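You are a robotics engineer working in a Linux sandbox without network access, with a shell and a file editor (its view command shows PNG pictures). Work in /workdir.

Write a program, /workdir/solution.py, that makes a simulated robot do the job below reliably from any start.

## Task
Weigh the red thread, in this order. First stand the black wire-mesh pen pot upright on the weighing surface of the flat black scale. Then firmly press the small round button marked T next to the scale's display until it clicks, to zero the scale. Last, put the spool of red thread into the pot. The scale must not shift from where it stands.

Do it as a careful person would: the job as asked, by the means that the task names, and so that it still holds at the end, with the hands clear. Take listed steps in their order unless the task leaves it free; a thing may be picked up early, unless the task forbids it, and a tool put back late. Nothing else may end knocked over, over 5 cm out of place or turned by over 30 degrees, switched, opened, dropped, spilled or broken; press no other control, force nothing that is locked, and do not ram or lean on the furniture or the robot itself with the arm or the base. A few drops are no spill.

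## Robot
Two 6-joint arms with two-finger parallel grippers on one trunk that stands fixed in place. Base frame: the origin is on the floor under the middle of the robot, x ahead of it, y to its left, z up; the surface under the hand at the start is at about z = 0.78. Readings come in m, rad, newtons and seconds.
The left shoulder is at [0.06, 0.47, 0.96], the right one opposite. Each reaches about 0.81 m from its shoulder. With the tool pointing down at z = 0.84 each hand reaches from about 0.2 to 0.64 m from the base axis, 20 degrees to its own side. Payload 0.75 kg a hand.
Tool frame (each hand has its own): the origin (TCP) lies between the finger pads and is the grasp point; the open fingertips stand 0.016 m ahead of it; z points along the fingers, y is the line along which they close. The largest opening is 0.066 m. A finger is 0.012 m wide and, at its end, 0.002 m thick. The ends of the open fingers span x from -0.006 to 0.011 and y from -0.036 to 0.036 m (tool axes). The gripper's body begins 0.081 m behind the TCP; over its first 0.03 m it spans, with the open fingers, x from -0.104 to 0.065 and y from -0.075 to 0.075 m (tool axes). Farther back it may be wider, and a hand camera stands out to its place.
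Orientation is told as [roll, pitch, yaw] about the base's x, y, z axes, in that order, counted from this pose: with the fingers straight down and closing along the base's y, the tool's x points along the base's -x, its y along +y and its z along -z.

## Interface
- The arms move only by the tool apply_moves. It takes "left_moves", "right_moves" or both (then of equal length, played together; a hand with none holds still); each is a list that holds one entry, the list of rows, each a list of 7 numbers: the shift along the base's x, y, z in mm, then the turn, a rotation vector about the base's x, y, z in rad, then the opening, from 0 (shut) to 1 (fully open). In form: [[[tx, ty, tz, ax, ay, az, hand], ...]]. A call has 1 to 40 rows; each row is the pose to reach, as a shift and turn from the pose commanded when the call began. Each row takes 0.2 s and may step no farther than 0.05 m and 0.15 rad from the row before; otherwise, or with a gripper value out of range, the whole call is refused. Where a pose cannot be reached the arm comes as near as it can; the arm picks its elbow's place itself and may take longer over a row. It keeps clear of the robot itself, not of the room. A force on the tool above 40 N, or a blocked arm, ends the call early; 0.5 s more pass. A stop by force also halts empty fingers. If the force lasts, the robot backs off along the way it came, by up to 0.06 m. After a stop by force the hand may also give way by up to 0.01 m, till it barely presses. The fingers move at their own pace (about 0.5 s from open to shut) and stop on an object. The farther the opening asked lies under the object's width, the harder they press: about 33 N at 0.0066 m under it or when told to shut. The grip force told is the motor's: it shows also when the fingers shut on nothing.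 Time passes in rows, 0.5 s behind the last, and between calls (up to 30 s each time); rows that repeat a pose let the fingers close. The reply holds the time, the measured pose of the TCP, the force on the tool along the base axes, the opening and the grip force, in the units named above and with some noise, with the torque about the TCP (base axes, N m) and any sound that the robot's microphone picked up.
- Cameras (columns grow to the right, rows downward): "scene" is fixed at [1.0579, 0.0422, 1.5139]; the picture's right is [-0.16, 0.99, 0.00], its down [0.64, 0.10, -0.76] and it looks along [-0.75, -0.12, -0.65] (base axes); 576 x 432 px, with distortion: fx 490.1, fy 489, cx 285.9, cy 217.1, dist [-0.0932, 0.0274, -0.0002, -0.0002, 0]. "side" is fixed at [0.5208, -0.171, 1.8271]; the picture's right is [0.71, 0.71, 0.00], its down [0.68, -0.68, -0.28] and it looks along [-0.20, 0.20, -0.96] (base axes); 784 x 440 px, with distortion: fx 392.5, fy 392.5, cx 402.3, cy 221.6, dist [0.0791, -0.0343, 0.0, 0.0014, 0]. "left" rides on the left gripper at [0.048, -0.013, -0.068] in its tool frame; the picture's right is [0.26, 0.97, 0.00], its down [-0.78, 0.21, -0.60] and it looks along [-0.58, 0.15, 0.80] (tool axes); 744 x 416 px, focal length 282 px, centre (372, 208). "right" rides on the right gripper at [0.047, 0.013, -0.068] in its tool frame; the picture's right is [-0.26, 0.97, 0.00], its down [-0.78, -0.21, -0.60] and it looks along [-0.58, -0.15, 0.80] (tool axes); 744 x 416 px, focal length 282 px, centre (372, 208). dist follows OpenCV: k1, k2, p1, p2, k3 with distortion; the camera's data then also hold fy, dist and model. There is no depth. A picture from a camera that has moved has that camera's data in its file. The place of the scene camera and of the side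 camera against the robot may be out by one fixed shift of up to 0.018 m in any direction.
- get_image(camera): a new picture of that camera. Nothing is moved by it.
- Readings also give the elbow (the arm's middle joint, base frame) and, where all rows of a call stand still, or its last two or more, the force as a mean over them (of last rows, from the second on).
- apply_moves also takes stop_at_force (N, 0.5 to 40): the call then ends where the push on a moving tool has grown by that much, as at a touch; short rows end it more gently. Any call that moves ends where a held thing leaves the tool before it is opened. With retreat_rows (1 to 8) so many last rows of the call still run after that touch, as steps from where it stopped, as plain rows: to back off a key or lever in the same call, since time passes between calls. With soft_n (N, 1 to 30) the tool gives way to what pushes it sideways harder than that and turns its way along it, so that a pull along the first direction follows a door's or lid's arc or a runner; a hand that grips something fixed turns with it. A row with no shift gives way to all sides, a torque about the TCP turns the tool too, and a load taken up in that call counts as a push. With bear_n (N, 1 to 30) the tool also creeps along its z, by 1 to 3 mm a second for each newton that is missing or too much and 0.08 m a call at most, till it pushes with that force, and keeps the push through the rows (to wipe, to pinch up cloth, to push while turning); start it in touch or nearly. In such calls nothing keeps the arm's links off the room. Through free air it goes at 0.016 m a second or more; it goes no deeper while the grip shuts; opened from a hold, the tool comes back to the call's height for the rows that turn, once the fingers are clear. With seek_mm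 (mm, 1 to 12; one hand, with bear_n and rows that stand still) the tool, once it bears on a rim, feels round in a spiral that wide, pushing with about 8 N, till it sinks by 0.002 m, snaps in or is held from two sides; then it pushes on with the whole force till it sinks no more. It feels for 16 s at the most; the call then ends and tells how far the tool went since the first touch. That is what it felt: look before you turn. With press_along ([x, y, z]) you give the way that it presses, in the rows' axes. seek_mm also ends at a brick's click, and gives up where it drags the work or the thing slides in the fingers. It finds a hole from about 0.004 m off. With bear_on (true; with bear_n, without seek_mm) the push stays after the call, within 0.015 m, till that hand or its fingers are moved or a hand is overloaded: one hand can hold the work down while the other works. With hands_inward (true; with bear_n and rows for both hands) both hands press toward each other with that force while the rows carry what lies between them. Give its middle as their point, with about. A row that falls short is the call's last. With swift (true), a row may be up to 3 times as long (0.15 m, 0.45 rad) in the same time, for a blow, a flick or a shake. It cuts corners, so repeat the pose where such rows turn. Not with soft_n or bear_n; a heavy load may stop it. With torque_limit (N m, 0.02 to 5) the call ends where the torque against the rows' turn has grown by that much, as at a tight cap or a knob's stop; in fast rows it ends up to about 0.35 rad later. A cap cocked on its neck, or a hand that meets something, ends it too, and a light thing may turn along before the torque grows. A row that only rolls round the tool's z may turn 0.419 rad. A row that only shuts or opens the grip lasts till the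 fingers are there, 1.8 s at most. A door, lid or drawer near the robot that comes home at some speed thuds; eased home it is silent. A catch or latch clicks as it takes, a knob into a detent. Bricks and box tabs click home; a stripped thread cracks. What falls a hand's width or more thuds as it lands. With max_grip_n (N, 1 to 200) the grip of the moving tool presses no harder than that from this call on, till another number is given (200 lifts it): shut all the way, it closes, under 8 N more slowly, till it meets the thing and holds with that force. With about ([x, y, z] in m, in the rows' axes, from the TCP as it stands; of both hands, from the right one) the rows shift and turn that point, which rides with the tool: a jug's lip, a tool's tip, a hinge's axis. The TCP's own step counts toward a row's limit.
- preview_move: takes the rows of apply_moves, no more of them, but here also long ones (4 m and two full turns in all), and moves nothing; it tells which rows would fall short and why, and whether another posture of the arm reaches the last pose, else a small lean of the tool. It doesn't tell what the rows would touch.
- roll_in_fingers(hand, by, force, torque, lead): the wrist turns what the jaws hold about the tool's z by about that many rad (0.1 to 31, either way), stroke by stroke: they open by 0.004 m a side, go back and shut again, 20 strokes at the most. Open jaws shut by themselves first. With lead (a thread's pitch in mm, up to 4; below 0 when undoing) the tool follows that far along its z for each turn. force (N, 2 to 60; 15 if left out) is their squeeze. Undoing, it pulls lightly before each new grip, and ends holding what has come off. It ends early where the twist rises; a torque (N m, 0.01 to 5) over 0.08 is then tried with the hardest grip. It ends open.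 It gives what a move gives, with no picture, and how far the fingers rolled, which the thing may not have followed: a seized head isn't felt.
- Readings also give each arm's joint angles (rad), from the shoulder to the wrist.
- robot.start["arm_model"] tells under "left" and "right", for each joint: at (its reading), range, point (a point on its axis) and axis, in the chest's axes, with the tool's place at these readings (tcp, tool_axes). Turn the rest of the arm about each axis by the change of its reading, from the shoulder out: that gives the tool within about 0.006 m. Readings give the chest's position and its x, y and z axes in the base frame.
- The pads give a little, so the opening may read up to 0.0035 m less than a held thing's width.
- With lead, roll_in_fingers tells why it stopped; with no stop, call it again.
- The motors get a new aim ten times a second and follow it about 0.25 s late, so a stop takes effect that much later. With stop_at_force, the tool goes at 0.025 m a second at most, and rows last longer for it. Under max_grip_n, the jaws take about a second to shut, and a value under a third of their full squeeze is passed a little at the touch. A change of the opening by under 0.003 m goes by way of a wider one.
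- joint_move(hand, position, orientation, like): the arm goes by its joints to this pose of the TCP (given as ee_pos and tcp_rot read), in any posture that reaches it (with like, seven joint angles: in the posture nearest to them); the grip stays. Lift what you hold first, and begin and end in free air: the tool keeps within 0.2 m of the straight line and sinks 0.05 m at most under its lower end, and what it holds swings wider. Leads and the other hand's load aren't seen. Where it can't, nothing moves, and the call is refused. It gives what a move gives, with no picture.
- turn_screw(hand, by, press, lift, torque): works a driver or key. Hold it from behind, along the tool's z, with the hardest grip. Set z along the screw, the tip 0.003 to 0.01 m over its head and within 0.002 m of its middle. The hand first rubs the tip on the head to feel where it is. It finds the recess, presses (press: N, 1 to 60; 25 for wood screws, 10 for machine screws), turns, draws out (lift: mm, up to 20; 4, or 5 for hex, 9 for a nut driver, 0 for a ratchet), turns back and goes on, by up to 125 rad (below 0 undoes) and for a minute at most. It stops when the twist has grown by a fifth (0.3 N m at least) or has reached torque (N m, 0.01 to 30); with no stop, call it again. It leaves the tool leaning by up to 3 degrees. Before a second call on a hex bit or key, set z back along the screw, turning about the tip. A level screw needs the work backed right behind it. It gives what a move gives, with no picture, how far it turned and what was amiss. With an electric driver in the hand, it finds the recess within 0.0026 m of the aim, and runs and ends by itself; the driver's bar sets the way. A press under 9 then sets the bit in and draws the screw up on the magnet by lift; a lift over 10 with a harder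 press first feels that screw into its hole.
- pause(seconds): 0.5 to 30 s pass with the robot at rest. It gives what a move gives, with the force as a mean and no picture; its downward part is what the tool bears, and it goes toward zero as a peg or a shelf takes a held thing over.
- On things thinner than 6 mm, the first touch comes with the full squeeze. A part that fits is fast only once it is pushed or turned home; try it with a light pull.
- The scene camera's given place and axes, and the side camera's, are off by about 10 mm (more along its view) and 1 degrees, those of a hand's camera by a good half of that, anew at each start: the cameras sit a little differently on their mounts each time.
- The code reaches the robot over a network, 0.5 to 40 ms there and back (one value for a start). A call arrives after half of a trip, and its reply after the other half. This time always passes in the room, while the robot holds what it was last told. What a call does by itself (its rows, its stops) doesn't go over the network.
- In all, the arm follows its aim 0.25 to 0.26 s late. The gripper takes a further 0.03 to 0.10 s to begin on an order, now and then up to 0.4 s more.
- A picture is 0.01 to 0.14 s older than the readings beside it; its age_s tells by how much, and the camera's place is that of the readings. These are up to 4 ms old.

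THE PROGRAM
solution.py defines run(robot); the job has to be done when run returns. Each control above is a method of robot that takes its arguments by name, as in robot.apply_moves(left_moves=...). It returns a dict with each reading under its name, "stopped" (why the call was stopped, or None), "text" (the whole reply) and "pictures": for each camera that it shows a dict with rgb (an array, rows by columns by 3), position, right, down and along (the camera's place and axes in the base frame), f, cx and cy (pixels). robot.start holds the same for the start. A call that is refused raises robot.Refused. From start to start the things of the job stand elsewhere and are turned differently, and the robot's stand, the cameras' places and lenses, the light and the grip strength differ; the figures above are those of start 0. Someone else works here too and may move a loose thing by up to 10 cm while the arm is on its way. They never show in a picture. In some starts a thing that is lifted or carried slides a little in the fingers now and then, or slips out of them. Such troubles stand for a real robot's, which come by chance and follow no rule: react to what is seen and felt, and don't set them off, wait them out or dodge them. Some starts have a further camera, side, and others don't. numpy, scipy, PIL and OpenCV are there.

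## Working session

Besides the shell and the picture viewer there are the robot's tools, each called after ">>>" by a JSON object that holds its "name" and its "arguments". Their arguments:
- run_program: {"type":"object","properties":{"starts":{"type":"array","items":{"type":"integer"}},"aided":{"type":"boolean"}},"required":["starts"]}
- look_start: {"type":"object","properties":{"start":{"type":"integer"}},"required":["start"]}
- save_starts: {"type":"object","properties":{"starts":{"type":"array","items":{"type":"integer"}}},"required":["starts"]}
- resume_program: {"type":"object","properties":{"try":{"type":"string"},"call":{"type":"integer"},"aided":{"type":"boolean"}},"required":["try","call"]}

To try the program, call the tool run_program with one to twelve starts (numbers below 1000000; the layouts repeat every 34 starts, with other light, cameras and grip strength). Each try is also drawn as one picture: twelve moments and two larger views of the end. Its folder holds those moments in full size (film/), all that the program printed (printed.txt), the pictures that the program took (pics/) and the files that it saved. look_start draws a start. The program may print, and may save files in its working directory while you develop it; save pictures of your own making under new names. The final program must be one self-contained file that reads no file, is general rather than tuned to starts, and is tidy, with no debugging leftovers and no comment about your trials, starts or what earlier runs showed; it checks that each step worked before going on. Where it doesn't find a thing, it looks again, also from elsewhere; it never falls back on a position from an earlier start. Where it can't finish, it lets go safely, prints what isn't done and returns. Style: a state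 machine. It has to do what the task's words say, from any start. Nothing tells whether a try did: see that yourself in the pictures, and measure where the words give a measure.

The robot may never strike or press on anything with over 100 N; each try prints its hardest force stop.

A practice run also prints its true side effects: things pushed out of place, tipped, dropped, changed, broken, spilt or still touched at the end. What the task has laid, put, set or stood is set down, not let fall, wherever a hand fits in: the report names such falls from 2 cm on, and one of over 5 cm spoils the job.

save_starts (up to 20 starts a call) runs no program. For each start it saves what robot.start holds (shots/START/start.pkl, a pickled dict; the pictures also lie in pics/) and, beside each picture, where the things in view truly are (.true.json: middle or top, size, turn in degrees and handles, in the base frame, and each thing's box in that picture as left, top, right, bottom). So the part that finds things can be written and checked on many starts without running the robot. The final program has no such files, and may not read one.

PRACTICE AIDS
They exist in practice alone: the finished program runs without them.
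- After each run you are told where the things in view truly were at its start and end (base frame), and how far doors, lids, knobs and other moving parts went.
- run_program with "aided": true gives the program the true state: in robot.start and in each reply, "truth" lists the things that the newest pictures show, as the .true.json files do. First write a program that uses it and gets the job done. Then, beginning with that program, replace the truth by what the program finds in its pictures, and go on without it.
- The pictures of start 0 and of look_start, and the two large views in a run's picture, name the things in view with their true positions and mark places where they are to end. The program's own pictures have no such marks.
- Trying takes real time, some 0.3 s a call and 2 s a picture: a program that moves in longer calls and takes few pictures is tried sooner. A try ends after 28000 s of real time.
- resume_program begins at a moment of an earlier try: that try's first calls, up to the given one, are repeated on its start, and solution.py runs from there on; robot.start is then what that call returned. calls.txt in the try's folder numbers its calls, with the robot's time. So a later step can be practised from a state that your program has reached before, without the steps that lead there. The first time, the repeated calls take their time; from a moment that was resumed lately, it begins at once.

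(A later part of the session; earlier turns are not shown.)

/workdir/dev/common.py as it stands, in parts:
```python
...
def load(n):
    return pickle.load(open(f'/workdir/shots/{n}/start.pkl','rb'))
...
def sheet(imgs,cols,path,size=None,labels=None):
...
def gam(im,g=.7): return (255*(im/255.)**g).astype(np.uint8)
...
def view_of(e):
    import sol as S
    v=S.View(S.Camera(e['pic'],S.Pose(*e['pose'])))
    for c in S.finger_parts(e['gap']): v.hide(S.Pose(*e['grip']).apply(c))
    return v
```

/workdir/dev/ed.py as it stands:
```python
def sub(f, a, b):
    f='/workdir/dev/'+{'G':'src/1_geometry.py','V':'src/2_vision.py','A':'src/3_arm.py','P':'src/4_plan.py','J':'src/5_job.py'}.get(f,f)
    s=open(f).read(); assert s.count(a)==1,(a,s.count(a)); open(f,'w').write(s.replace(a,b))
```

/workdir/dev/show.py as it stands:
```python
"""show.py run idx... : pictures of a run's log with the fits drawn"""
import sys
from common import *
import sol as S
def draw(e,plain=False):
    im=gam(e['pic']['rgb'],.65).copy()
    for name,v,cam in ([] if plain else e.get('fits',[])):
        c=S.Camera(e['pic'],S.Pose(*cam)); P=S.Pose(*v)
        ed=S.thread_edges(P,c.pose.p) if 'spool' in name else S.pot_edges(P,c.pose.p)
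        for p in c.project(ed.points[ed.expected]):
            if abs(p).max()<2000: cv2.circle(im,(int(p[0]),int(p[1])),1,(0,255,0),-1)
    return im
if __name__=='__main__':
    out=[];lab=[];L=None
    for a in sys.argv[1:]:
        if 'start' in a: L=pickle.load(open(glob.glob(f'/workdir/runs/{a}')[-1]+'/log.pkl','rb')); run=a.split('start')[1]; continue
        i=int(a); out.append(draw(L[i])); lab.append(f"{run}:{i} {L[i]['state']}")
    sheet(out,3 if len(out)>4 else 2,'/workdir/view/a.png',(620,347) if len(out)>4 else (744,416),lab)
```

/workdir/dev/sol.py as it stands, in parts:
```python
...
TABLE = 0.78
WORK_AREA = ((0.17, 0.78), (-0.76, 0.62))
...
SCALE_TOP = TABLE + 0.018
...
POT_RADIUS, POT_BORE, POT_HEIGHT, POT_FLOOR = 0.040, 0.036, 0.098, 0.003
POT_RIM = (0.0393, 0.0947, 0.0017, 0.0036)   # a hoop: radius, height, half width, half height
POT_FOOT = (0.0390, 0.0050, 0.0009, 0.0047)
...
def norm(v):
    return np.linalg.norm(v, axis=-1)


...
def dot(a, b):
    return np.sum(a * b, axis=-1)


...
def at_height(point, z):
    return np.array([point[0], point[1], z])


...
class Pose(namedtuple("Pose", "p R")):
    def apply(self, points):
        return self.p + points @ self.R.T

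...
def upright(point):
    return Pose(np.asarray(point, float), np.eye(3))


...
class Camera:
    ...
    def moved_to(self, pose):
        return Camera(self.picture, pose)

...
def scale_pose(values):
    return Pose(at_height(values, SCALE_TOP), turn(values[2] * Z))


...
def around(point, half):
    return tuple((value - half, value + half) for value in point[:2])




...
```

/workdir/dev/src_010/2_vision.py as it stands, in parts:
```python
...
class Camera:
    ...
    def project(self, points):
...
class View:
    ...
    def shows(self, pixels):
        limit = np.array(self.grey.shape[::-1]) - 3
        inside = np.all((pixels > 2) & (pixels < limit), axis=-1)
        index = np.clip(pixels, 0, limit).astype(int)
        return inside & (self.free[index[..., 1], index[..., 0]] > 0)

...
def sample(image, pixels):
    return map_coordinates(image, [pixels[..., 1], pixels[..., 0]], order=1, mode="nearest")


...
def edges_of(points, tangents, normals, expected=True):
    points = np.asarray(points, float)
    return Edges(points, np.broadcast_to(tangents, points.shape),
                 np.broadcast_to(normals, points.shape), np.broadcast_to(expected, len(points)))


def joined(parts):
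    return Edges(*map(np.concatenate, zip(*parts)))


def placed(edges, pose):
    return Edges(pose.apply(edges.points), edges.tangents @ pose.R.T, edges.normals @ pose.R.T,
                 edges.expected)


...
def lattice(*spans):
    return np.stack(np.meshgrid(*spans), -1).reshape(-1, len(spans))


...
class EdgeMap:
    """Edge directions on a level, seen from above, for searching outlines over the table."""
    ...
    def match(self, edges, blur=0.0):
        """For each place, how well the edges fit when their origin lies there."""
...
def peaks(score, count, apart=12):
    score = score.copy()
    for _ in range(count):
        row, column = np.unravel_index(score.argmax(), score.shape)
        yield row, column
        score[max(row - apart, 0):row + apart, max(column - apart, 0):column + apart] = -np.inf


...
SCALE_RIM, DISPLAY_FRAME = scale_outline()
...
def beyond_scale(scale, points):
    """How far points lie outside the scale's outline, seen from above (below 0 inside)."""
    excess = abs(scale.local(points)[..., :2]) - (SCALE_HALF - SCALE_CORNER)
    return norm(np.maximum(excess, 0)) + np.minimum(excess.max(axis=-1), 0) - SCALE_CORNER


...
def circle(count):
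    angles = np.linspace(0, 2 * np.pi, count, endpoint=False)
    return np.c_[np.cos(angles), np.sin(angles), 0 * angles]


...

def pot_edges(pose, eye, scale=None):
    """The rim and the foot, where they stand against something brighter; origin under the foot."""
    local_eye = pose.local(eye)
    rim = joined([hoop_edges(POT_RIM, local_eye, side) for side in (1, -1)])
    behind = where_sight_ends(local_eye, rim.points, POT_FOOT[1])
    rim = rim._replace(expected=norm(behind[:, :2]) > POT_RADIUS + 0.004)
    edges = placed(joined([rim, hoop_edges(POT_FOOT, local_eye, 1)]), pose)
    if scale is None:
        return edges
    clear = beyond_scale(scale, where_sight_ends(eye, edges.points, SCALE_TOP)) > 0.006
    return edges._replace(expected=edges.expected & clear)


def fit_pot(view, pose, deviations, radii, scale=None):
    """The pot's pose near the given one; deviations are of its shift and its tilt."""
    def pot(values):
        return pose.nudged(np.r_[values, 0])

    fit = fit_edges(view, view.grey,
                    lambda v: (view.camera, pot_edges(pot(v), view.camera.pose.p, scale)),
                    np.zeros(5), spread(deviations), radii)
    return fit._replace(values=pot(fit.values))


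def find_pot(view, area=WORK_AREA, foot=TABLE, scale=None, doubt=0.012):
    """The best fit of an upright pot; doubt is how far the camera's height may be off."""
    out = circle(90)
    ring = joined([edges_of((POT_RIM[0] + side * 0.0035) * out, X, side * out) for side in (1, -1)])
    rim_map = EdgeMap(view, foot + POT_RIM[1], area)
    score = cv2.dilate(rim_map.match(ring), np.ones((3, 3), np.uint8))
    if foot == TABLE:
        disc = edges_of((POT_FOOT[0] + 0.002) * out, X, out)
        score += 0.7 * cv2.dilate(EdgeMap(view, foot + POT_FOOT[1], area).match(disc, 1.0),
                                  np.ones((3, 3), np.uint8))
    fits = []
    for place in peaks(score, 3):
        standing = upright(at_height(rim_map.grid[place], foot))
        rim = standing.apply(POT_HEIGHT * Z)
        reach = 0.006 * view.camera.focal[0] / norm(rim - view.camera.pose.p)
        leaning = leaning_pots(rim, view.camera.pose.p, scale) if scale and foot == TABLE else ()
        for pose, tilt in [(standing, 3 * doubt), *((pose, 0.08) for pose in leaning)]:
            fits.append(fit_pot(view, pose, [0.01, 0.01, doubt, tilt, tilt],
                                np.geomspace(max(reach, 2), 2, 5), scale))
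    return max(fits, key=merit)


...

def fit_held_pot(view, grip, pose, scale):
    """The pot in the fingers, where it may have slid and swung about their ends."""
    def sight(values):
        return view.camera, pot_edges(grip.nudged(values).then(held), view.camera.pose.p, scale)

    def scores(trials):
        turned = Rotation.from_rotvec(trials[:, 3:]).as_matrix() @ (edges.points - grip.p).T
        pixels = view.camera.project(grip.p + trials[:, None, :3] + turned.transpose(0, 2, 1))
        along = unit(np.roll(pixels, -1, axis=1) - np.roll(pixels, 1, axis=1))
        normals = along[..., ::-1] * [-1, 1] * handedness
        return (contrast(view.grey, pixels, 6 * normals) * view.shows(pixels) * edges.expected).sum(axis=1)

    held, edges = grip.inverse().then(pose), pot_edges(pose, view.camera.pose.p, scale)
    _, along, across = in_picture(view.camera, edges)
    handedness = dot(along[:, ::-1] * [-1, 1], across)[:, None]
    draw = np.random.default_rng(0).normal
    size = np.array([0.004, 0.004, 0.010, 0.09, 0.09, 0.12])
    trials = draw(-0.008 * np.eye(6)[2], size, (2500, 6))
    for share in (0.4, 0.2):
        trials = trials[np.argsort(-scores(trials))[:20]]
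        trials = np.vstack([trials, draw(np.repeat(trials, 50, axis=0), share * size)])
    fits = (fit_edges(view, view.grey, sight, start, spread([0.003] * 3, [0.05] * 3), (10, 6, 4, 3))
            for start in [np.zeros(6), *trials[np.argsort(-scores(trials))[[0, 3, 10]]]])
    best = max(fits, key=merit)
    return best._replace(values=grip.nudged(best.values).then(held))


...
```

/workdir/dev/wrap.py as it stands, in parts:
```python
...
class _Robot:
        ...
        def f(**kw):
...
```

>>> {"name": "run_program", "arguments": {"starts": [10,17,3,19,20,21,24,27,29,32], "aided": true}}

```text
start 10: the program ran to its end; ended at 232 s after 127 calls; force stops 0; side effects: none; picture: runs/014_start10/film.png
truly, at the start (base frame, m): pen pot middle [0.5, 0.105, 0.829], turned 130.0 degrees; parcel scale pan top [0.402, -0.091, 0.798], turned -88.0 degrees; parcel scale tare button middle [0.3, -0.151, 0.799], slid to -0.0 (shut 0.0, open 0.002); thread spool middle [0.402, -0.331, 0.801], turned 84.0 degrees; parcel scale middle [0.384, -0.092, 0.789], turned -88.0 degrees; thread spool middle [0.35, -0.28, 0.801], turned -90.0 degrees; pack of black mini mesh middle [0.711, -0.31, 0.877]
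truly, at the end (base frame, m): pen pot middle [0.402, 0.032, 0.838], turned -166.0 degrees; parcel scale pan top [0.402, -0.091, 0.798], turned -88.0 degrees; parcel scale tare button middle [0.3, -0.151, 0.799], slid to -0.0 (shut 0.0, open 0.002); thread spool middle [0.402, -0.331, 0.801], turned 84.0 degrees; parcel scale middle [0.384, -0.092, 0.789], turned -88.0 degrees; thread spool middle [0.35, -0.28, 0.801], turned -90.0 degrees
truly, parts that move: parcel scale tare button slides from 0 (shut) to 2 (open) mm: -0 at the start, -0 to -0 on the way, -0 at the end
pot drop 0.004
Not done: stand the pot on the scale; zero the scale; put the red thread into the pot
fisc fipo appo grpo capo recover recover fipo appo grpo capo recover fipo appo grpo fipo appo fipo appo grpo fipo appo grpo fipo appo grpo fipo appo grpo fipo appo grpo fipo appo grpo giup finish

start 17: the program ran to its end; ended at 167 s after 87 calls; force stops 0; side effects: none; picture: runs/014_start17/film.png
truly, at the start (base frame, m): pen pot middle [0.347, 0.173, 0.829], turned 35.0 degrees; parcel scale pan top [0.437, -0.05, 0.798], turned -109.0 degrees; parcel scale tare button middle [0.321, -0.068, 0.799], slid to -0.0 (shut 0.0, open 0.002); thread spool middle [0.471, -0.305, 0.801], turned -119.0 degrees; parcel scale middle [0.42, -0.044, 0.789], turned -109.0 degrees; thread spool middle [0.385, -0.357, 0.801], turned -90.0 degrees
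truly, at the end (base frame, m): pen pot middle [0.381, -0.043, 0.847], turned -12.0 degrees; parcel scale pan top [0.437, -0.05, 0.798], turned -109.0 degrees; parcel scale tare button middle [0.321, -0.068, 0.799], slid to -0.0 (shut 0.0, open 0.002); thread spool middle [0.471, -0.305, 0.801], turned -119.0 degrees; parcel scale middle [0.42, -0.044, 0.789], turned -109.0 degrees; thread spool middle [0.385, -0.357, 0.801], turned -90.0 degrees
truly, parts that move: parcel scale tare button slides from 0 (shut) to 2 (open) mm: -0 at the start, -0 to -0 on the way, -0 at the end
pot drop -0.008
Not done: stand the pot on the scale; zero the scale; put the red thread into the pot
fisc fipo appo grpo capo recover fipo appo fipo appo fipo appo fipo appo fipo appo fipo appo fipo appo fipo appo fipo appo giup finish

start 3: the program ran to its end; ended at 150 s after 82 calls; force stops 0; side effects: pen pot was let fall 3 cm into its place; picture: runs/014_start3/film.png
truly, at the start (base frame, m): pen pot middle [0.365, 0.065, 0.829], turned -82.0 degrees; parcel scale pan top [0.522, -0.241, 0.798], turned -112.0 degrees; parcel scale tare button middle [0.405, -0.254, 0.799], slid to -0.0 (shut 0.0, open 0.002); thread spool middle [0.449, -0.446, 0.801], turned 44.0 degrees; parcel scale middle [0.505, -0.234, 0.789], turned -112.0 degrees; thread spool middle [0.385, -0.47, 0.801], turned -90.0 degrees; pack of black mini mesh middle [0.711, -0.41, 0.877]; white headband middle [0.759, 0.647, 0.887]; small wicker basket middle [0.778, -0.437, 0.867], turned -92.0 degrees; pack of navy mini mesh middle [0.794, -0.42, 0.88]
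truly, at the end (base frame, m): pen pot middle [0.461, -0.09, 0.839], turned -93.0 degrees; parcel scale pan top [0.522, -0.241, 0.798], turned -112.0 degrees; parcel scale tare button middle [0.405, -0.254, 0.799], slid to -0.0 (shut 0.0, open 0.002); thread spool middle [0.449, -0.446, 0.801], turned 44.0 degrees; parcel scale middle [0.505, -0.234, 0.789], turned -112.0 degrees; thread spool middle [0.385, -0.47, 0.801], turned -90.0 degrees
truly, parts that move: parcel scale tare button slides from 0 (shut) to 2 (open) mm: -0 at the start, -0 to -0 on the way, -0 at the end
pot drop 0.015
Not done: stand the pot on the scale; zero the scale; put the red thread into the pot
fisc fipo appo grpo capo recover fipo appo fipo appo fipo appo fipo appo fipo appo fipo appo fipo appo fipo appo fipo appo giup finish

start 19: the program ran to its end; ended at 241 s after 130 calls; force stops 0; side effects: none; picture: runs/014_start19/film.png
truly, at the start (base frame, m): pen pot middle [0.345, 0.176, 0.829], turned 30.0 degrees; parcel scale pan top [0.427, -0.073, 0.798], turned -57.0 degrees; parcel scale tare button middle [0.37, -0.176, 0.799], slid to -0.0 (shut 0.0, open 0.002); thread spool middle [0.495, -0.253, 0.801], turned 100.0 degrees; parcel scale middle [0.412, -0.083, 0.789], turned -57.0 degrees; thread spool middle [0.35, -0.28, 0.801], turned -90.0 degrees
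truly, at the end (base frame, m): pen pot middle [0.415, -0.06, 0.847], turned -29.0 degrees; parcel scale pan top [0.427, -0.073, 0.798], turned -57.0 degrees; parcel scale tare button middle [0.371, -0.176, 0.799], slid to -0.0 (shut 0.0, open 0.002); thread spool middle [0.427, -0.049, 0.823], turned 121.0 degrees; parcel scale middle [0.412, -0.083, 0.789], turned -57.0 degrees; thread spool middle [0.35, -0.28, 0.801], turned -90.0 degrees
truly, parts that move: parcel scale tare button slides from 0 (shut) to 2 (open) mm: -0 at the start, -0 to 2 on the way, -0 at the end
pot drop 0.028
drop 1
fisc fipo appo grpo capo recover fipo appo grpo capo stpo fipo zesc fisp apsp grsp casp recover fipo fisp apsp grsp casp puspin chre finish

start 20: the program ran to its end; ended at 322 s after 165 calls; force stops 0; side effects: pen pot was let fall 3 cm into its place; picture: runs/014_start20/film.png
truly, at the start (base frame, m): pen pot middle [0.359, 0.156, 0.829], turned -60.0 degrees; parcel scale pan top [0.464, -0.055, 0.798], turned -86.0 degrees; parcel scale tare button middle [0.365, -0.118, 0.799], slid to -0.0 (shut 0.0, open 0.002); thread spool middle [0.406, -0.282, 0.801], turned 15.0 degrees; parcel scale middle [0.446, -0.056, 0.789], turned -86.0 degrees; thread spool middle [0.352, -0.28, 0.801], turned -90.0 degrees
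truly, at the end (base frame, m): pen pot middle [0.423, 0.055, 0.84], turned -95.0 degrees; parcel scale pan top [0.464, -0.055, 0.798], turned -85.0 degrees; parcel scale tare button middle [0.365, -0.118, 0.799], slid to -0.0 (shut 0.0, open 0.002); thread spool middle [0.406, -0.282, 0.801], turned 15.0 degrees; parcel scale middle [0.446, -0.056, 0.789], turned -85.0 degrees; thread spool middle [0.352, -0.28, 0.801], turned -90.0 degrees
truly, parts that move: parcel scale tare button slides from 0 (shut) to 2 (open) mm: -0 at the start, -0 to -0 on the way, -0 at the end
pot drop 0.004
Not done: stand the pot on the scale; zero the scale; put the red thread into the pot
fisc fipo appo grpo capo recover fipo appo fipo appo fipo appo fipo appo fipo appo fipo appo fipo appo fipo appo fipo appo giup finish

start 21: the program ran to its end; ended at 287 s after 157 calls; force stops 0; side effects: none; picture: runs/014_start21/film.png
truly, at the start (base frame, m): pen pot middle [0.389, 0.206, 0.829], turned 85.0 degrees; parcel scale pan top [0.425, -0.097, 0.798], turned -68.0 degrees; parcel scale tare button middle [0.349, -0.187, 0.799], slid to -0.0 (shut 0.0, open 0.002); thread spool middle [0.385, -0.491, 0.801], turned -145.0 degrees; parcel scale middle [0.408, -0.104, 0.789], turned -68.0 degrees; thread spool middle [0.316, -0.38, 0.801], turned -90.0 degrees
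truly, at the end (base frame, m): pen pot middle [0.434, -0.107, 0.847], turned 38.0 degrees; parcel scale pan top [0.425, -0.097, 0.798], turned -68.0 degrees; parcel scale tare button middle [0.349, -0.187, 0.799], slid to -0.0 (shut 0.0, open 0.002); thread spool middle [0.443, -0.108, 0.816], turned 130.0 degrees; parcel scale middle [0.408, -0.104, 0.789], turned -68.0 degrees; thread spool middle [0.316, -0.38, 0.801], turned -90.0 degrees
truly, parts that move: parcel scale tare button slides from 0 (shut) to 2 (open) mm: -0 at the start, -0 to 2 on the way, -0 at the end
pot drop -0.008
drop 1
fisc fipo appo grpo capo stpo fipo appo grpo capo recover fipo appo grpo capo stpo fipo zesc fisp apsp fisp apsp grsp casp recover fipo fisp apsp grsp casp puspin chre finish

start 24: the program ran to its end; ended at 204 s after 117 calls; force stops 0; side effects: pen pot was let fall 4 cm into its place; picture: runs/014_start24/film.png
truly, at the start (base frame, m): pen pot middle [0.407, 0.149, 0.829], turned -80.0 degrees; parcel scale pan top [0.463, -0.042, 0.798], turned -93.0 degrees; parcel scale tare button middle [0.356, -0.092, 0.799], slid to -0.0 (shut 0.0, open 0.002); thread spool middle [0.472, -0.197, 0.801], turned -134.0 degrees; parcel scale middle [0.445, -0.041, 0.789], turned -93.0 degrees; thread spool middle [0.435, -0.342, 0.801], turned -90.0 degrees
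truly, at the end (base frame, m): pen pot middle [0.438, 0.074, 0.839], turned -110.0 degrees; parcel scale pan top [0.463, -0.042, 0.798], turned -93.0 degrees; parcel scale tare button middle [0.356, -0.092, 0.799], slid to -0.0 (shut 0.0, open 0.002); thread spool middle [0.472, -0.197, 0.801], turned -134.0 degrees; parcel scale middle [0.445, -0.041, 0.789], turned -93.0 degrees; thread spool middle [0.435, -0.342, 0.801], turned -90.0 degrees
truly, parts that move: parcel scale tare button slides from 0 (shut) to 2 (open) mm: -0 at the start, -0 to -0 on the way, -0 at the end
pot drop 0.015
Not done: stand the pot on the scale; zero the scale; put the red thread into the pot
fisc fipo appo grpo capo recover fipo appo grpo fipo appo grpo fipo appo grpo fipo appo grpo fipo appo grpo fipo appo grpo fipo appo grpo fipo appo grpo fipo appo grpo giup finish

start 27: the program ran to its end; ended at 179 s after 105 calls; force stops 0; side effects: none; picture: runs/014_start27/film.png
truly, at the start (base frame, m): pen pot middle [0.39, 0.114, 0.829], turned 105.0 degrees; parcel scale pan top [0.506, -0.106, 0.798], turned -42.0 degrees; parcel scale tare button middle [0.477, -0.22, 0.799], slid to -0.0 (shut 0.0, open 0.002); thread spool middle [0.438, -0.336, 0.801], turned -111.0 degrees; parcel scale middle [0.494, -0.119, 0.789], turned -42.0 degrees; thread spool middle [0.385, -0.344, 0.801], turned -90.0 degrees
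truly, at the end (base frame, m): pen pot middle [0.458, 0.017, 0.839], turned 128.0 degrees; parcel scale pan top [0.506, -0.106, 0.798], turned -42.0 degrees; parcel scale tare button middle [0.477, -0.22, 0.799], slid to -0.0 (shut 0.0, open 0.002); thread spool middle [0.438, -0.336, 0.801], turned -111.0 degrees; parcel scale middle [0.494, -0.119, 0.789], turned -42.0 degrees; thread spool middle [0.385, -0.344, 0.801], turned -90.0 degrees
truly, parts that move: parcel scale tare button slides from 0 (shut) to 2 (open) mm: -0 at the start, -0 to -0 on the way, -0 at the end
pot drop 0.015
Not done: stand the pot on the scale; zero the scale; put the red thread into the pot
fisc fipo appo grpo capo recover fipo appo grpo fipo appo fipo appo grpo fipo appo fipo appo fipo appo fipo appo grpo fipo appo grpo fipo appo grpo giup finish

start 29: the program ran to its end; ended at 230 s after 122 calls; force stops 0; side effects: none; picture: runs/014_start29/film.png
truly, at the start (base frame, m): pen pot middle [0.474, 0.108, 0.829], turned -24.0 degrees; parcel scale pan top [0.439, -0.087, 0.798], turned -85.0 degrees; parcel scale tare button middle [0.34, -0.151, 0.799], slid to -0.0 (shut 0.0, open 0.002); thread spool middle [0.518, -0.355, 0.801], turned 71.0 degrees; parcel scale middle [0.421, -0.089, 0.789], turned -85.0 degrees; thread spool middle [0.299, -0.33, 0.801], turned -90.0 degrees; pack of black mini mesh middle [0.711, -0.36, 0.877]
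truly, at the end (base frame, m): pen pot middle [0.453, -0.088, 0.847], turned -80.0 degrees; parcel scale pan top [0.439, -0.087, 0.798], turned -85.0 degrees; parcel scale tare button middle [0.34, -0.151, 0.799], slid to -0.0 (shut 0.0, open 0.002); thread spool middle [0.451, -0.09, 0.816], turned -143.0 degrees; parcel scale middle [0.421, -0.089, 0.789], turned -85.0 degrees; thread spool middle [0.299, -0.33, 0.801], turned -90.0 degrees
truly, parts that move: parcel scale tare button slides from 0 (shut) to 2 (open) mm: -0 at the start, -0 to 2 on the way, -0 at the end; front flap of the cork carton turns from 0 (shut) to 110 (open) degrees: 78 at the start, 78 to 78 on the way, 78 at the end; left flap of the cork carton turns from 0 (shut) to 110 (open) degrees: 104 at the start, 104 to 104 on the way, 104 at the end
pot drop -0.008
drop 2
fisc fipo appo grpo capo recover fipo appo grpo capo stpo fipo zesc fisp apsp grsp casp recover fipo fisp apsp grsp casp puspin chre finish

start 32: the program ran to its end; ended at 321 s after 161 calls; force stops 0; side effects: none; picture: runs/014_start32/film.png
truly, at the start (base frame, m): pen pot middle [0.399, 0.207, 0.829], turned -167.0 degrees; parcel scale pan top [0.448, 0.015, 0.798], turned -94.0 degrees; parcel scale tare button middle [0.341, -0.034, 0.799], slid to -0.0 (shut 0.0, open 0.002); thread spool middle [0.511, -0.187, 0.801], turned -16.0 degrees; parcel scale middle [0.43, 0.016, 0.789], turned -94.0 degrees; thread spool middle [0.339, -0.28, 0.801], turned -90.0 degrees
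truly, at the end (base frame, m): pen pot middle [0.437, 0.011, 0.847], turned 126.0 degrees; parcel scale pan top [0.448, 0.015, 0.798], turned -94.0 degrees; parcel scale tare button middle [0.341, -0.034, 0.799], slid to -0.0 (shut 0.0, open 0.002); thread spool middle [0.682, -0.236, 0.794], turned 150.0 degrees; parcel scale middle [0.43, 0.016, 0.789], turned -94.0 degrees; thread spool middle [0.339, -0.28, 0.801], turned -90.0 degrees
truly, parts that move: parcel scale tare button slides from 0 (shut) to 2 (open) mm: -0 at the start, -0 to 2 on the way, -0 at the end; front flap of the cork carton turns from 0 (shut) to 110 (open) degrees: 78 at the start, 78 to 78 on the way, 78 at the end; left flap of the cork carton turns from 0 (shut) to 110 (open) degrees: 104 at the start, 104 to 104 on the way, 104 at the end; right flap of the cork carton turns from 0 (shut) to 110 (open) degrees: 112 at the start, 112 to 112 on the way, 112 at the end
pot drop 0.004
drop 2
Not done: put the red thread into the pot
fisc fipo appo grpo capo stpo fipo appo grpo capo stpo fipo zesc fisp apsp grsp casp recover fipo fisp apsp recover fipo recover fipo fisp apsp fisp apsp fisp apsp fisp apsp fisp apsp fisp apsp fisp apsp fisp apsp giup finish
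```

```bash
cd /workdir/runs; for s in 10 17 3 20 24 27; do echo "#### $s"; awk '/FAULT pot/{f=1} f' 014_start$s/trace.txt | grep -v "   scale \|  #\|shows_red" | sed 's/red\[.*//; s/cpu [0-9]*//' | cut -c1-120 | sed -n 3,22p; done
```

```text
#### 10
== find_pot #56  pen[402.0, 32.0, 838.0]/t16 
  look 19 #59 pen[402.0, 32.0, 838.0]/t16 
   find_pot  ([399.8, 19.1, 791.4], 'tilt 15.7') 0.99/0.89
   find_pot  ([389.2, 4.2, 804.8], 'tilt 2.5') 0.32/0.86
== approach_pot #59  pen[402.0, 32.0, 838.0]/t16 
   route right 3.6 25 [398.3, -91.6, 798.0]
  look 20 #62 pen[402.0, 32.0, 838.0]/t16 
   find_pot  ([399.2, 16.4, 791.6], 'tilt 16.0') 0.87/0.75
   find_pot  ([394.8, 39.2, 798.4], 'tilt 2.0') 0.19/0.70
== grasp_pot #62  pen[402.0, 32.0, 838.0]/t16 
  look 21 #64 pen[402.0, 32.0, 838.0]/t16 
   fit_pot  ([405.2, 44.3, 786.0], 'tilt 3.0') 0.21/0.67
== find_pot #64  pen[402.0, 32.0, 838.0]/t16 
  look 22 #67 pen[402.0, 32.0, 838.0]/t16 
   find_pot  ([398.7, 18.7, 791.5], 'tilt 15.7') 0.98/0.89
   find_pot  ([384.2, 37.6, 804.8], 'tilt 1.9') 0.20/1.00
== approach_pot #67  pen[402.0, 32.0, 838.0]/t16 
   route right 3.5 25 [398.1, -91.7, 798.0]
  look 23 #70 pen[402.0, 32.0, 838.0]/t16 
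   find_pot  ([397.4, 14.7, 794.0], 'tilt 13.3') 0.60/0.72
#### 17
== find_pot #40  pen[389.0, 42.0, 847.0]/t0 
  look 15 #43 pen[389.0, 42.0, 847.0]/t0 
   find_pot  ([406.2, 31.7, 780.2], 'tilt 0.5') 0.92/0.14
   find_pot  ([397.0, 37.1, 797.3], 'tilt 0.3') 0.61/0.18
  look 16 #45 pen[389.0, 42.0, 847.0]/t0 
   find_pot  ([404.9, 34.3, 781.3], 'tilt 0.3') 0.97/0.33
   find_pot  ([392.9, 37.5, 795.3], 'tilt 0.5') 0.86/0.32
== approach_pot #45  pen[389.0, 42.0, 847.0]/t0 
   route right 3.3 25 [441.0, -54.3, 798.0]
  look 17 #49 pen[381.0, -43.0, 847.0]/t0 
   find_pot  ([457.0, 16.1, 779.9], 'tilt 0.2') 0.16/0.63
   find_pot  ([437.7, 10.8, 793.8], 'tilt 0.6') 0.17/0.52
== find_pot #49  pen[381.0, -43.0, 847.0]/t0 
  look 18 #52 pen[381.0, -43.0, 847.0]/t0 
   find_pot  ([394.1, -34.4, 783.8], 'tilt 0.3') 1.00/0.21
   find_pot  ([380.5, -44.8, 798.0], 'tilt 0.1') 0.97/0.20
  look 19 #54 pen[381.0, -43.0, 847.0]/t0 
   find_pot  ([390.2, -31.6, 781.5], 'tilt 0.1') 1.00/0.17
   find_pot  ([382.0, -43.9, 798.0], 'tilt 0.1') 1.00/0.16
  look 20 #56 pen[381.0, -43.0, 847.0]/t0 
#### 3
== find_pot #32  pen[461.0, -90.0, 839.0]/t18 
  look 12 #35 pen[461.0, -90.0, 839.0]/t18 
   find_pot  ([451.9, -101.9, 793.3], 'tilt 18.1') 0.96/0.91
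   find_pot  ([449.4, -71.7, 800.0], 'tilt 1.3') 0.17/1.00
== approach_pot #35  pen[461.0, -90.0, 839.0]/t18 
   route right 0.8 20 [518.2, -238.8, 798.0]
  look 13 #38 pen[461.0, -90.0, 839.0]/t18 
   find_pot  ([447.6, -106.6, 796.7], 'tilt 14.3') 0.52/0.70
   find_pot  ([460.9, -75.4, 788.5], 'tilt 1.0') 0.16/0.69
== find_pot #38  pen[461.0, -90.0, 839.0]/t18 
  look 14 #40 pen[461.0, -90.0, 839.0]/t18 
   find_pot  ([451.2, -103.0, 792.5], 'tilt 18.0') 0.98/0.91
   find_pot  ([441.1, -96.0, 798.5], 'tilt 0.4') 0.22/0.89
== approach_pot #40  pen[461.0, -90.0, 839.0]/t18 
   route right 0.7 20 [518.8, -238.7, 798.0]
  look 15 #43 pen[461.0, -90.0, 839.0]/t18 
   find_pot  ([449.2, -106.2, 796.1], 'tilt 15.0') 0.57/0.71
   find_pot  ([457.3, -74.7, 797.9], 'tilt 0.9') 0.16/0.72
== find_pot #43  pen[461.0, -90.0, 839.0]/t18 
  look 16 #46 pen[461.0, -90.0, 839.0]/t18 
#### 20
== find_pot #39  pen[423.0, 55.0, 840.0]/t22 
  look 15 #42 pen[423.0, 55.0, 840.0]/t22 
   find_pot  ([435.4, 34.0, 784.0], 'tilt 12.9') 0.53/0.56
   find_pot  ([403.3, 74.1, 797.9], 'tilt 0.2') 0.26/0.61
  look 16 #44 pen[423.0, 55.0, 840.0]/t22 
   find_pot  ([436.7, 34.4, 782.5], 'tilt 20.7') 0.73/0.63
   find_pot  ([405.4, 66.5, 798.6], 'tilt 0.4') 0.30/0.58
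== approach_pot #44  pen[423.0, 55.0, 840.0]/t22 
   route right 7.4 30 [467.3, -58.5, 798.0]
  look 17 #49 pen[423.0, 55.0, 840.0]/t22 
   find_pot  ([424.5, 27.1, 795.2], 'tilt 13.5') 0.38/0.75
   find_pot  ([418.0, 30.7, 796.7], 'tilt 0.2') 0.37/0.57
== find_pot #49  pen[423.0, 55.0, 840.0]/t22 
  look 18 #52 pen[423.0, 55.0, 840.0]/t22 
   find_pot  ([500.0, 183.1, 773.6], 'tilt 1.2') 0.20/1.00
   find_pot  ([400.8, 26.6, 802.3], 'tilt 1.2') 0.24/0.84
  look 19 #54 pen[423.0, 55.0, 840.0]/t22 
   find_pot  ([429.0, 36.7, 790.0], 'tilt 21.5') 0.90/0.86
   find_pot  ([414.4, 26.6, 803.9], 'tilt 1.2') 0.28/0.82
== approach_pot #54  pen[423.0, 55.0, 840.0]/t22 
#### 24
== find_pot #39  pen[438.0, 74.0, 839.0]/t20 
  look 15 #42 pen[438.0, 74.0, 839.0]/t20 
   find_pot  ([450.4, 55.0, 783.6], 'tilt 8.7') 0.49/0.61
   find_pot  ([441.7, 75.4, 792.0], 'tilt 0.1') 0.38/0.62
  look 16 #44 pen[438.0, 74.0, 839.0]/t20 
   find_pot  ([441.5, 55.5, 793.7], 'tilt 20.0') 0.95/0.59
   find_pot  ([427.6, 86.5, 796.1], 'tilt 0.2') 0.34/0.61
== approach_pot #44  pen[438.0, 74.0, 839.0]/t20 
   route left 8.1 30 [460.0, -45.6, 798.0]
  look 17 #47 pen[438.0, 74.0, 839.0]/t20 
   find_pot  ([444.2, 56.0, 793.7], 'tilt 20.9') 0.87/0.51
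   find_pot  ([410.8, 80.6, 808.6], 'tilt 0.5') 0.34/0.41
== grasp_pot #47  pen[438.0, 74.0, 839.0]/t20 
  look 18 #49 pen[438.0, 74.0, 839.0]/t20 
   fit_pot  ([447.1, 92.3, 785.6], 'tilt 0.4') 0.21/0.58
== find_pot #49  pen[438.0, 74.0, 839.0]/t20 
  look 19 #52 pen[438.0, 74.0, 839.0]/t20 
   find_pot  ([453.9, 67.8, 783.1], 'tilt 0.9') 0.42/0.59
   find_pot  ([445.9, 72.9, 789.8], 'tilt 0.7') 0.36/0.60
  look 20 #54 pen[438.0, 74.0, 839.0]/t20 
#### 27
== find_pot #30  pen[458.0, 17.0, 839.0]/t19 
  look 11 #33 pen[458.0, 17.0, 839.0]/t19 
   find_pot  ([472.1, 2.5, 791.4], 'tilt 17.5') 0.75/0.89
   find_pot  ([432.1, -3.7, 798.3], 'tilt 0.6') 0.23/0.93
== approach_pot #33  pen[458.0, 17.0, 839.0]/t19 
   route right 5.0 30 [510.9, -107.7, 798.0]
  look 12 #36 pen[458.0, 17.0, 839.0]/t19 
   find_pot  ([473.7, 2.0, 791.6], 'tilt 18.9') 0.83/0.72
   find_pot  ([450.2, 24.2, 794.2], 'tilt 0.7') 0.24/0.82
== grasp_pot #36  pen[458.0, 17.0, 839.0]/t19 
  look 13 #38 pen[458.0, 17.0, 839.0]/t19 
   fit_pot  ([447.2, 19.7, 784.8], 'tilt 1.8') 0.18/0.77
== find_pot #38  pen[458.0, 17.0, 839.0]/t19 
  look 14 #41 pen[458.0, 17.0, 839.0]/t19 
   find_pot  ([472.1, 2.1, 791.7], 'tilt 18.6') 0.72/0.89
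   find_pot  ([437.1, 4.1, 793.9], 'tilt 0.9') 0.25/0.94
== approach_pot #41  pen[458.0, 17.0, 839.0]/t19 
   route right 4.8 30 [511.5, -107.7, 798.0]
  look 15 #44 pen[458.0, 17.0, 839.0]/t19 
   find_pot  ([471.8, -1.0, 796.9], 'tilt 18.0') 0.55/0.67
```

```bash
cd /workdir/dev; awk '/FAULT pot/{f=1} f' ../runs/014_start17/trace.txt | grep -v "   scale \|  #\|shows_red" | sed 's/red\[.*//; s/cpu [0-9]*//' | cut -c1-120 | sed -n 22,36p; python3 - <<'E'
from common import *
L=pickle.load(open('/workdir/runs/014_start17/log.pkl','rb'))
L2=pickle.load(open('/workdir/runs/014_start29/log.pkl','rb'))
ims=[gam(L[i]['pic']['rgb'],.55) for i in (17,18,19,20,21)]
k=[i for i,e in enumerate(L2) if e['state']=='grasp_pot']
ims.append(gam(L2[k[-2]]['pic']['rgb'],.55))
sheet(ims,3,'/workdir/view/a.png',(620,347),[17,18,19,20,21,'29'])
E
```

```text
  look 20 #56 pen[381.0, -43.0, 847.0]/t0 
   find_pot  ([385.8, -43.1, 795.2], 'tilt 0.5') 0.80/0.31
   find_pot  ([380.1, -43.9, 798.4], 'tilt 0.2') 0.89/0.31
== approach_pot #56  pen[381.0, -43.0, 847.0]/t0 
   route right 0.9 20 [437.8, -49.9, 798.0]
  look 21 #58 pen[381.0, -43.0, 847.0]/t0 
   find_pot  ([393.9, -28.7, 781.1], 'tilt 0.0') 0.86/0.16
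   find_pot  ([381.0, -45.4, 799.2], 'tilt 0.2') 0.92/0.14
== find_pot #58  pen[381.0, -43.0, 847.0]/t0 
  look 22 #60 pen[381.0, -43.0, 847.0]/t0 
   find_pot  ([387.9, -37.9, 792.6], 'tilt 1.0') 0.97/0.39
   find_pot  ([381.0, -44.0, 797.7], 'tilt 0.2') 1.00/0.38
== approach_pot #60  pen[381.0, -43.0, 847.0]/t0 
   route right 0.9 20 [438.0, -49.5, 798.0]
  look 23 #62 pen[381.0, -43.0, 847.0]/t0 
```

View /workdir/view/a.png

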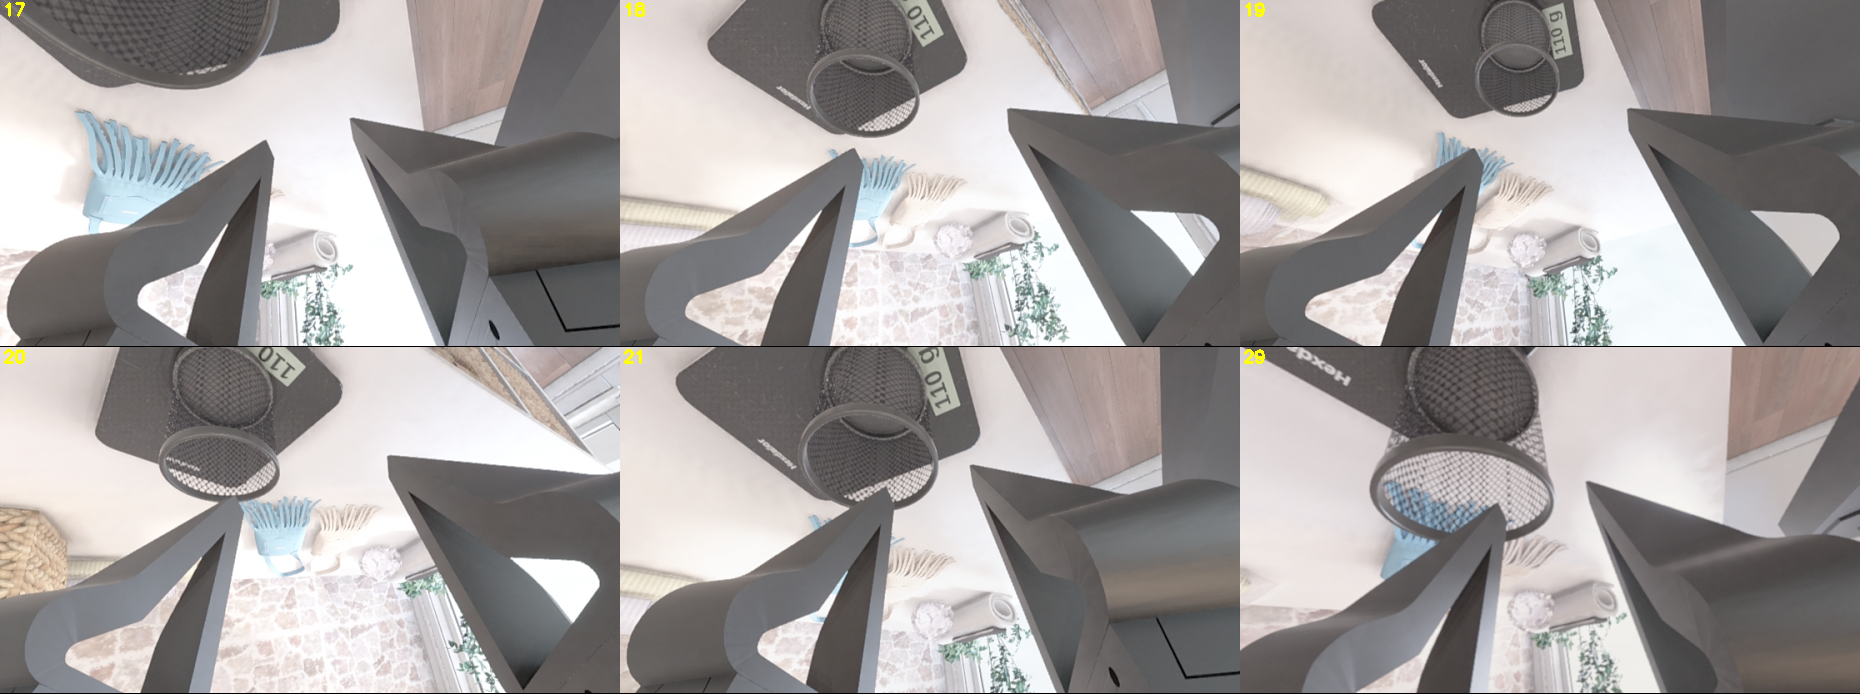

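```bash
cd /workdir/dev; python3 - <<'E'
from ed import sub
s=open('src/2_vision.py').read()
a=s.index('def find_pot(view'); b=s.index('def fit_held_pot')
new='''def standing_pots(view, scale, area):
    """The likeliest poses of a pot that stands on the table or on the scale."""
    def matches(level, outline, *limit):
        edge_map = EdgeMap(view, level, area)
        return edge_map.grid, cv2.dilate(edge_map.match(outline, *limit), np.ones((3, 3), np.uint8))

    out = circle(90)
    ring = joined([edges_of((POT_RIM[0] + side * 0.0035) * out, X, side * out) for side in (1, -1)])
    for foot in (TABLE, SCALE_TOP):
        grid, score = matches(foot + POT_RIM[1], ring)
        beyond = beyond_scale(scale, np.dstack([grid, 0 * score]))
        if foot == TABLE:
            score += 0.7 * matches(foot + POT_FOOT[1], edges_of(POT_RADIUS * out, X, out), 1.0)[1]
        possible = beyond > POT_RADIUS - 0.012 if foot == TABLE else beyond < 0.008
        yield from (upright(at_height(grid[place], foot)) for place in peaks(score * possible, 3)
                    if possible[place])


def leaning_pots(view, scale):
    """The likeliest poses of a pot that has one side up on the scale's edge."""
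    def rim_shade(widening):
        rim = (POT_RIM[0] + widening) * circle(36) + POT_RIM[1] * Z
        pixels = view.camera.project(feet[:, None] + rim @ tilts.transpose(0, 2, 1))
        return np.where(view.shows(pixels), sample(view.grey, pixels), np.nan)

    steps = lattice(range(len(SCALE_RIM.points)), [-0.002, 0.002], np.arange(0.034, 0.08, 0.002))
    edge, along, out, _ = (part[steps[:, 0].astype(int)] for part in placed(SCALE_RIM, scale))
    aside, to_table = steps[:, 1:2], steps[:, 2:]
    tilts = Rotation.from_rotvec(np.arcsin((SCALE_TOP - TABLE) / to_table) * along).as_matrix()
    feet = edge + aside * along + (to_table - POT_RADIUS) * dot(tilts, out[:, None])
    outside, on_rim, inside = map(rim_shade, (0.007, 0.0, -0.007))
    score = np.nansum(np.clip([outside - on_rim, inside - on_rim], -0.5, 0.5), axis=(0, 2))
    return [Pose(feet[k], tilts[k]) for k in np.argsort(-score)[[0, 3, 12]]]


def find_pot(view, scale, area=WORK_AREA, doubt=0.012, last_seen=None):
    """The best fit of the pot; doubt is how far the camera's height may be off."""
    guesses = [*standing_pots(view, scale, area), *leaning_pots(view, scale), last_seen]
    fits = []
    for pose in filter(None, guesses):
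        reach = 0.006 * view.camera.focal[0] / norm(pose.apply(POT_HEIGHT * Z) - view.camera.pose.p)
        tilt = 3 * doubt if pose.R[2, 2] > 0.99 else 0.06
        fits.append(fit_pot(view, pose, [0.01, 0.01, doubt, tilt, tilt],
                            np.geomspace(max(reach, 2), 2, 5), scale))
    return max(fits, key=merit)


def is_pot(fit):
    """The less of it is in view, the better the fit must be."""
    return (fit.support - 0.56) * fit.seen > 0.034


'''
open('src/2_vision.py','w').write(s[:a]+new+s[b:])
sub('V','def pot_edges(pose, eye, scale=None):','def pot_edges(pose, eye, scale):')
sub('V','''    if scale is None:
        return edges
    clear''','''    clear''')
sub('V','def fit_pot(view, pose, deviations, radii, scale=None):','def fit_pot(view, pose, deviations, radii, scale):')
sub('show.py',"S.pot_edges(P,c.pose.p)","S.pot_edges(P,c.pose.p,S.upright([5,5,0]))")
E
./build.sh; sed -n '/^class EdgeMap/,/^def finger_edges/p' src/2_vision.py; grep -n "def view_of" -A12 common.py
```

```text
class EdgeMap:
    """Edge directions on a level, seen from above, for searching outlines over the table."""

    STEP = 0.0025

    def __init__(self, view, z, area):
        fine = table_grid(area, self.STEP / 2)
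        rows, columns = fine.shape[0] // 2, fine.shape[1] // 2
        fine = fine[:2 * rows, :2 * columns]
        flat, shown = view.from_above(view.grey, fine, z)
        self.grid, flat, shown = (cv2.resize(np.float32(a), (columns, rows),
                                             interpolation=cv2.INTER_AREA) for a in (fine, flat, shown))
        slope = np.dstack(np.gradient(cv2.GaussianBlur(flat, (0, 0), 0.7)))
        shown = cv2.erode(shown, np.ones((3, 3), np.uint8)) > 0.99
        self.field = np.float32(slope / (norm(slope)[..., None] + 0.06) * shown[..., None])

    def match(self, edges, blur=0.0):
        """For each place, how well the edges fit when their origin lies there."""
        half = int(abs(edges.points[:, :2]).max() / self.STEP) + 3
        kernel = np.zeros((2 * half + 1, 2 * half + 1, 2), np.float32)
        index = np.round(edges.points[:, :2] / self.STEP).astype(int) + half
        np.add.at(kernel, tuple(index.T), edges.normals[:, :2] / len(index))
        if blur:
            kernel = cv2.GaussianBlur(kernel, (0, 0), blur)
        return sum(cv2.filter2D(self.field[..., k], -1, kernel[..., k],
                                borderType=cv2.BORDER_CONSTANT) for k in (0, 1))


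def table_grid(area, step):
    return np.dstack(np.meshgrid(*(np.arange(*span, step) for span in area), indexing="ij"))


def bare_table(view, grid):
    """Which points of the grid show plain, bright table."""
    flat, shown = view.from_above(view.grey, grid, TABLE)
    slope = norm(np.dstack(np.gradient(cv2.GaussianBlur(flat, (0, 0), 0.7))))
    return shown & (slope < 0.04) & (flat > np.percentile(view.grey, 85) - 0.3)


def peaks(score, count, apart=12):
    score = score.copy()
    for _ in range(count):
        row, column = np.unravel_index(score.argmax(), score.shape)
        yield row, column
        score[max(row - apart, 0):row + apart, max(column - apart, 0):column + apart] = -np.inf


# ---------------------------------------------------------------- the fingers

def finger_edges(gap):
50:def view_of(e):
51-    import sol as S
52-    v=S.View(S.Camera(e['pic'],S.Pose(*e['pose'])))
53-    for c in S.finger_parts(e['gap']): v.hide(S.Pose(*e['grip']).apply(c))
54-    return v
```

```bash
cd /workdir/dev; cat > t_findpot.py <<'E'
"""t_findpot.py glob : re-run find_pot on logged find_pot/approach_pot/check_result looks"""
import sys,time
from common import *
import sol as S
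import re
for pat in sys.argv[1:]:
  for d in sorted(glob.glob('/workdir/runs/'+pat)):
    L=pickle.load(open(d+'/log.pkl','rb')); txt=open(d+'/trace.txt').read().split('\n')
    scale=None; sc={}
    cur=None
    for l in txt:
        m=re.match(r'  look (\d+)',l)
        if m: cur=int(m.group(1)); sc[cur]=scale
        m=re.match(r'   scale \S+ \[(.*?)\] \[(.*?)\]',l)
        if m:
            scale=S.scale_pose(np.r_[np.array(eval(m.group(1)))/1000,np.radians(eval(m.group(2))[-1])]); sc[cur]=scale
    o=[];n=0
    for i,e in enumerate(L):
        if e['state'] not in('find_pot','approach_pot','check_result') or 'pose' not in e or not e.get('fits') or e['fits'][0][0]!='find_pot' or sc.get(i) is None: continue
        n+=1
        if n>9: break
        v=view_of(e); v.camera=v.camera.moved_to(S.Pose(*e['fits'][0][2])); T=e['truth']['pen pot']; c=np.array(T['centre'])
        t=time.time(); f=S.find_pot(v,sc[i],S.around(c,.15),.004); t=time.time()-t
        err=1000*(f.values.apply(.049*S.Z)-c); tilt=np.degrees(np.arccos(f.values.R[2,2]))
        ok=S.is_pot(f); bad=np.linalg.norm(err)>12 or abs(tilt-T.get('tilt',0))>5
        o.append('%d:%s'%(i,'ok' if ok and not bad else ('WRONG' if ok else 'miss')+'(%.2f/%.2f e%.0f t%.0f/%.0f)'%(f.support,f.seen,np.linalg.norm(err),tilt,T.get('tilt',0))))
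    print(d[14:],' '.join(o),'%.1fs'%t)
E
export OMP_NUM_THREADS=1; python3 t_findpot.py '014*' > /tmp/a.txt & python3 t_findpot.py '013*' '010*' > /tmp/b.txt; wait; cat /tmp/a.txt /tmp/b.txt
```

```text
014_start10 4:ok 9:ok 14:ok 15:ok 19:ok 20:ok 22:ok 23:ok 24:ok 1.0s
014_start17 8:ok 9:ok 15:miss(0.61/0.18 e9 t0/0) 16:ok 17:miss(0.18/0.52 e78 t1/0) 18:ok 19:ok 20:ok 21:ok 1.1s
014_start19 8:ok 9:ok 16:ok 17:ok 22:ok 31:ok 38:ok 39:ok 1.0s
014_start20 8:ok 9:ok 15:ok 16:ok 17:ok 18:ok 19:ok 20:ok 21:ok 1.0s
014_start21 8:ok 9:ok 16:ok 17:ok 21:ok 22:ok 27:ok 38:ok 46:ok 1.0s
014_start24 8:ok 9:ok 15:ok 16:ok 17:ok 19:ok 20:ok 21:ok 23:ok 1.0s
014_start27 4:ok 5:ok 11:ok 12:ok 14:ok 15:ok 16:ok 17:ok 18:ok 1.0s
014_start29 4:ok 9:ok 15:ok 16:ok 21:ok 29:ok 36:ok 37:ok 1.3s
014_start3 4:ok 5:ok 12:ok 13:miss(0.26/0.68 e11 t2/18) 14:ok 15:ok 16:ok 17:miss(0.20/0.71 e17 t1/18) 18:ok 1.0s
014_start32 8:ok 9:ok 16:ok 17:ok 22:ok 30:ok 32:ok 0.8s
013_start10 4:ok 9:ok 16:ok 24:ok 0.9s
013_start11 4:ok 5:ok 13:ok 22:ok 28:ok 29:ok 1.1s
013_start17 8:ok 9:ok 14:ok 15:ok 20:ok 28:ok 33:ok 39:miss(0.49/0.31 e196 t0/28) 40:miss(0.12/0.86 e297 t21/18) 1.0s
013_start18 4:ok 5:ok 6:ok 11:ok 20:ok 27:ok 28:ok 1.1s
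013_start3 4:ok 5:ok 13:ok 21:ok 1.1s
013_start4 4:ok 5:ok 13:ok 22:ok 1.0s
013_start6 4:ok 5:ok 12:ok 21:ok 27:ok 28:ok 1.1s
013_start7 4:ok 5:ok 6:ok 7:ok 12:ok 20:ok 26:ok 27:ok 1.2s
010_start13 8:ok 9:ok 17:ok 26:ok 27:ok 28:ok 29:ok 1.0s
010_start16 8:ok 9:ok 17:ok 26:ok 27:ok 1.0s
010_start18 4:ok 5:ok 12:ok 23:ok 24:ok 1.0s
010_start22 4:ok 5:ok 10:ok 15:ok 16:ok 23:ok 32:ok 33:ok 1.1s
010_start27 4:ok 5:ok 12:ok 22:ok 23:ok 1.0s
010_start33 4:ok 5:ok 6:ok 13:ok 22:ok 23:ok 1.1s
```

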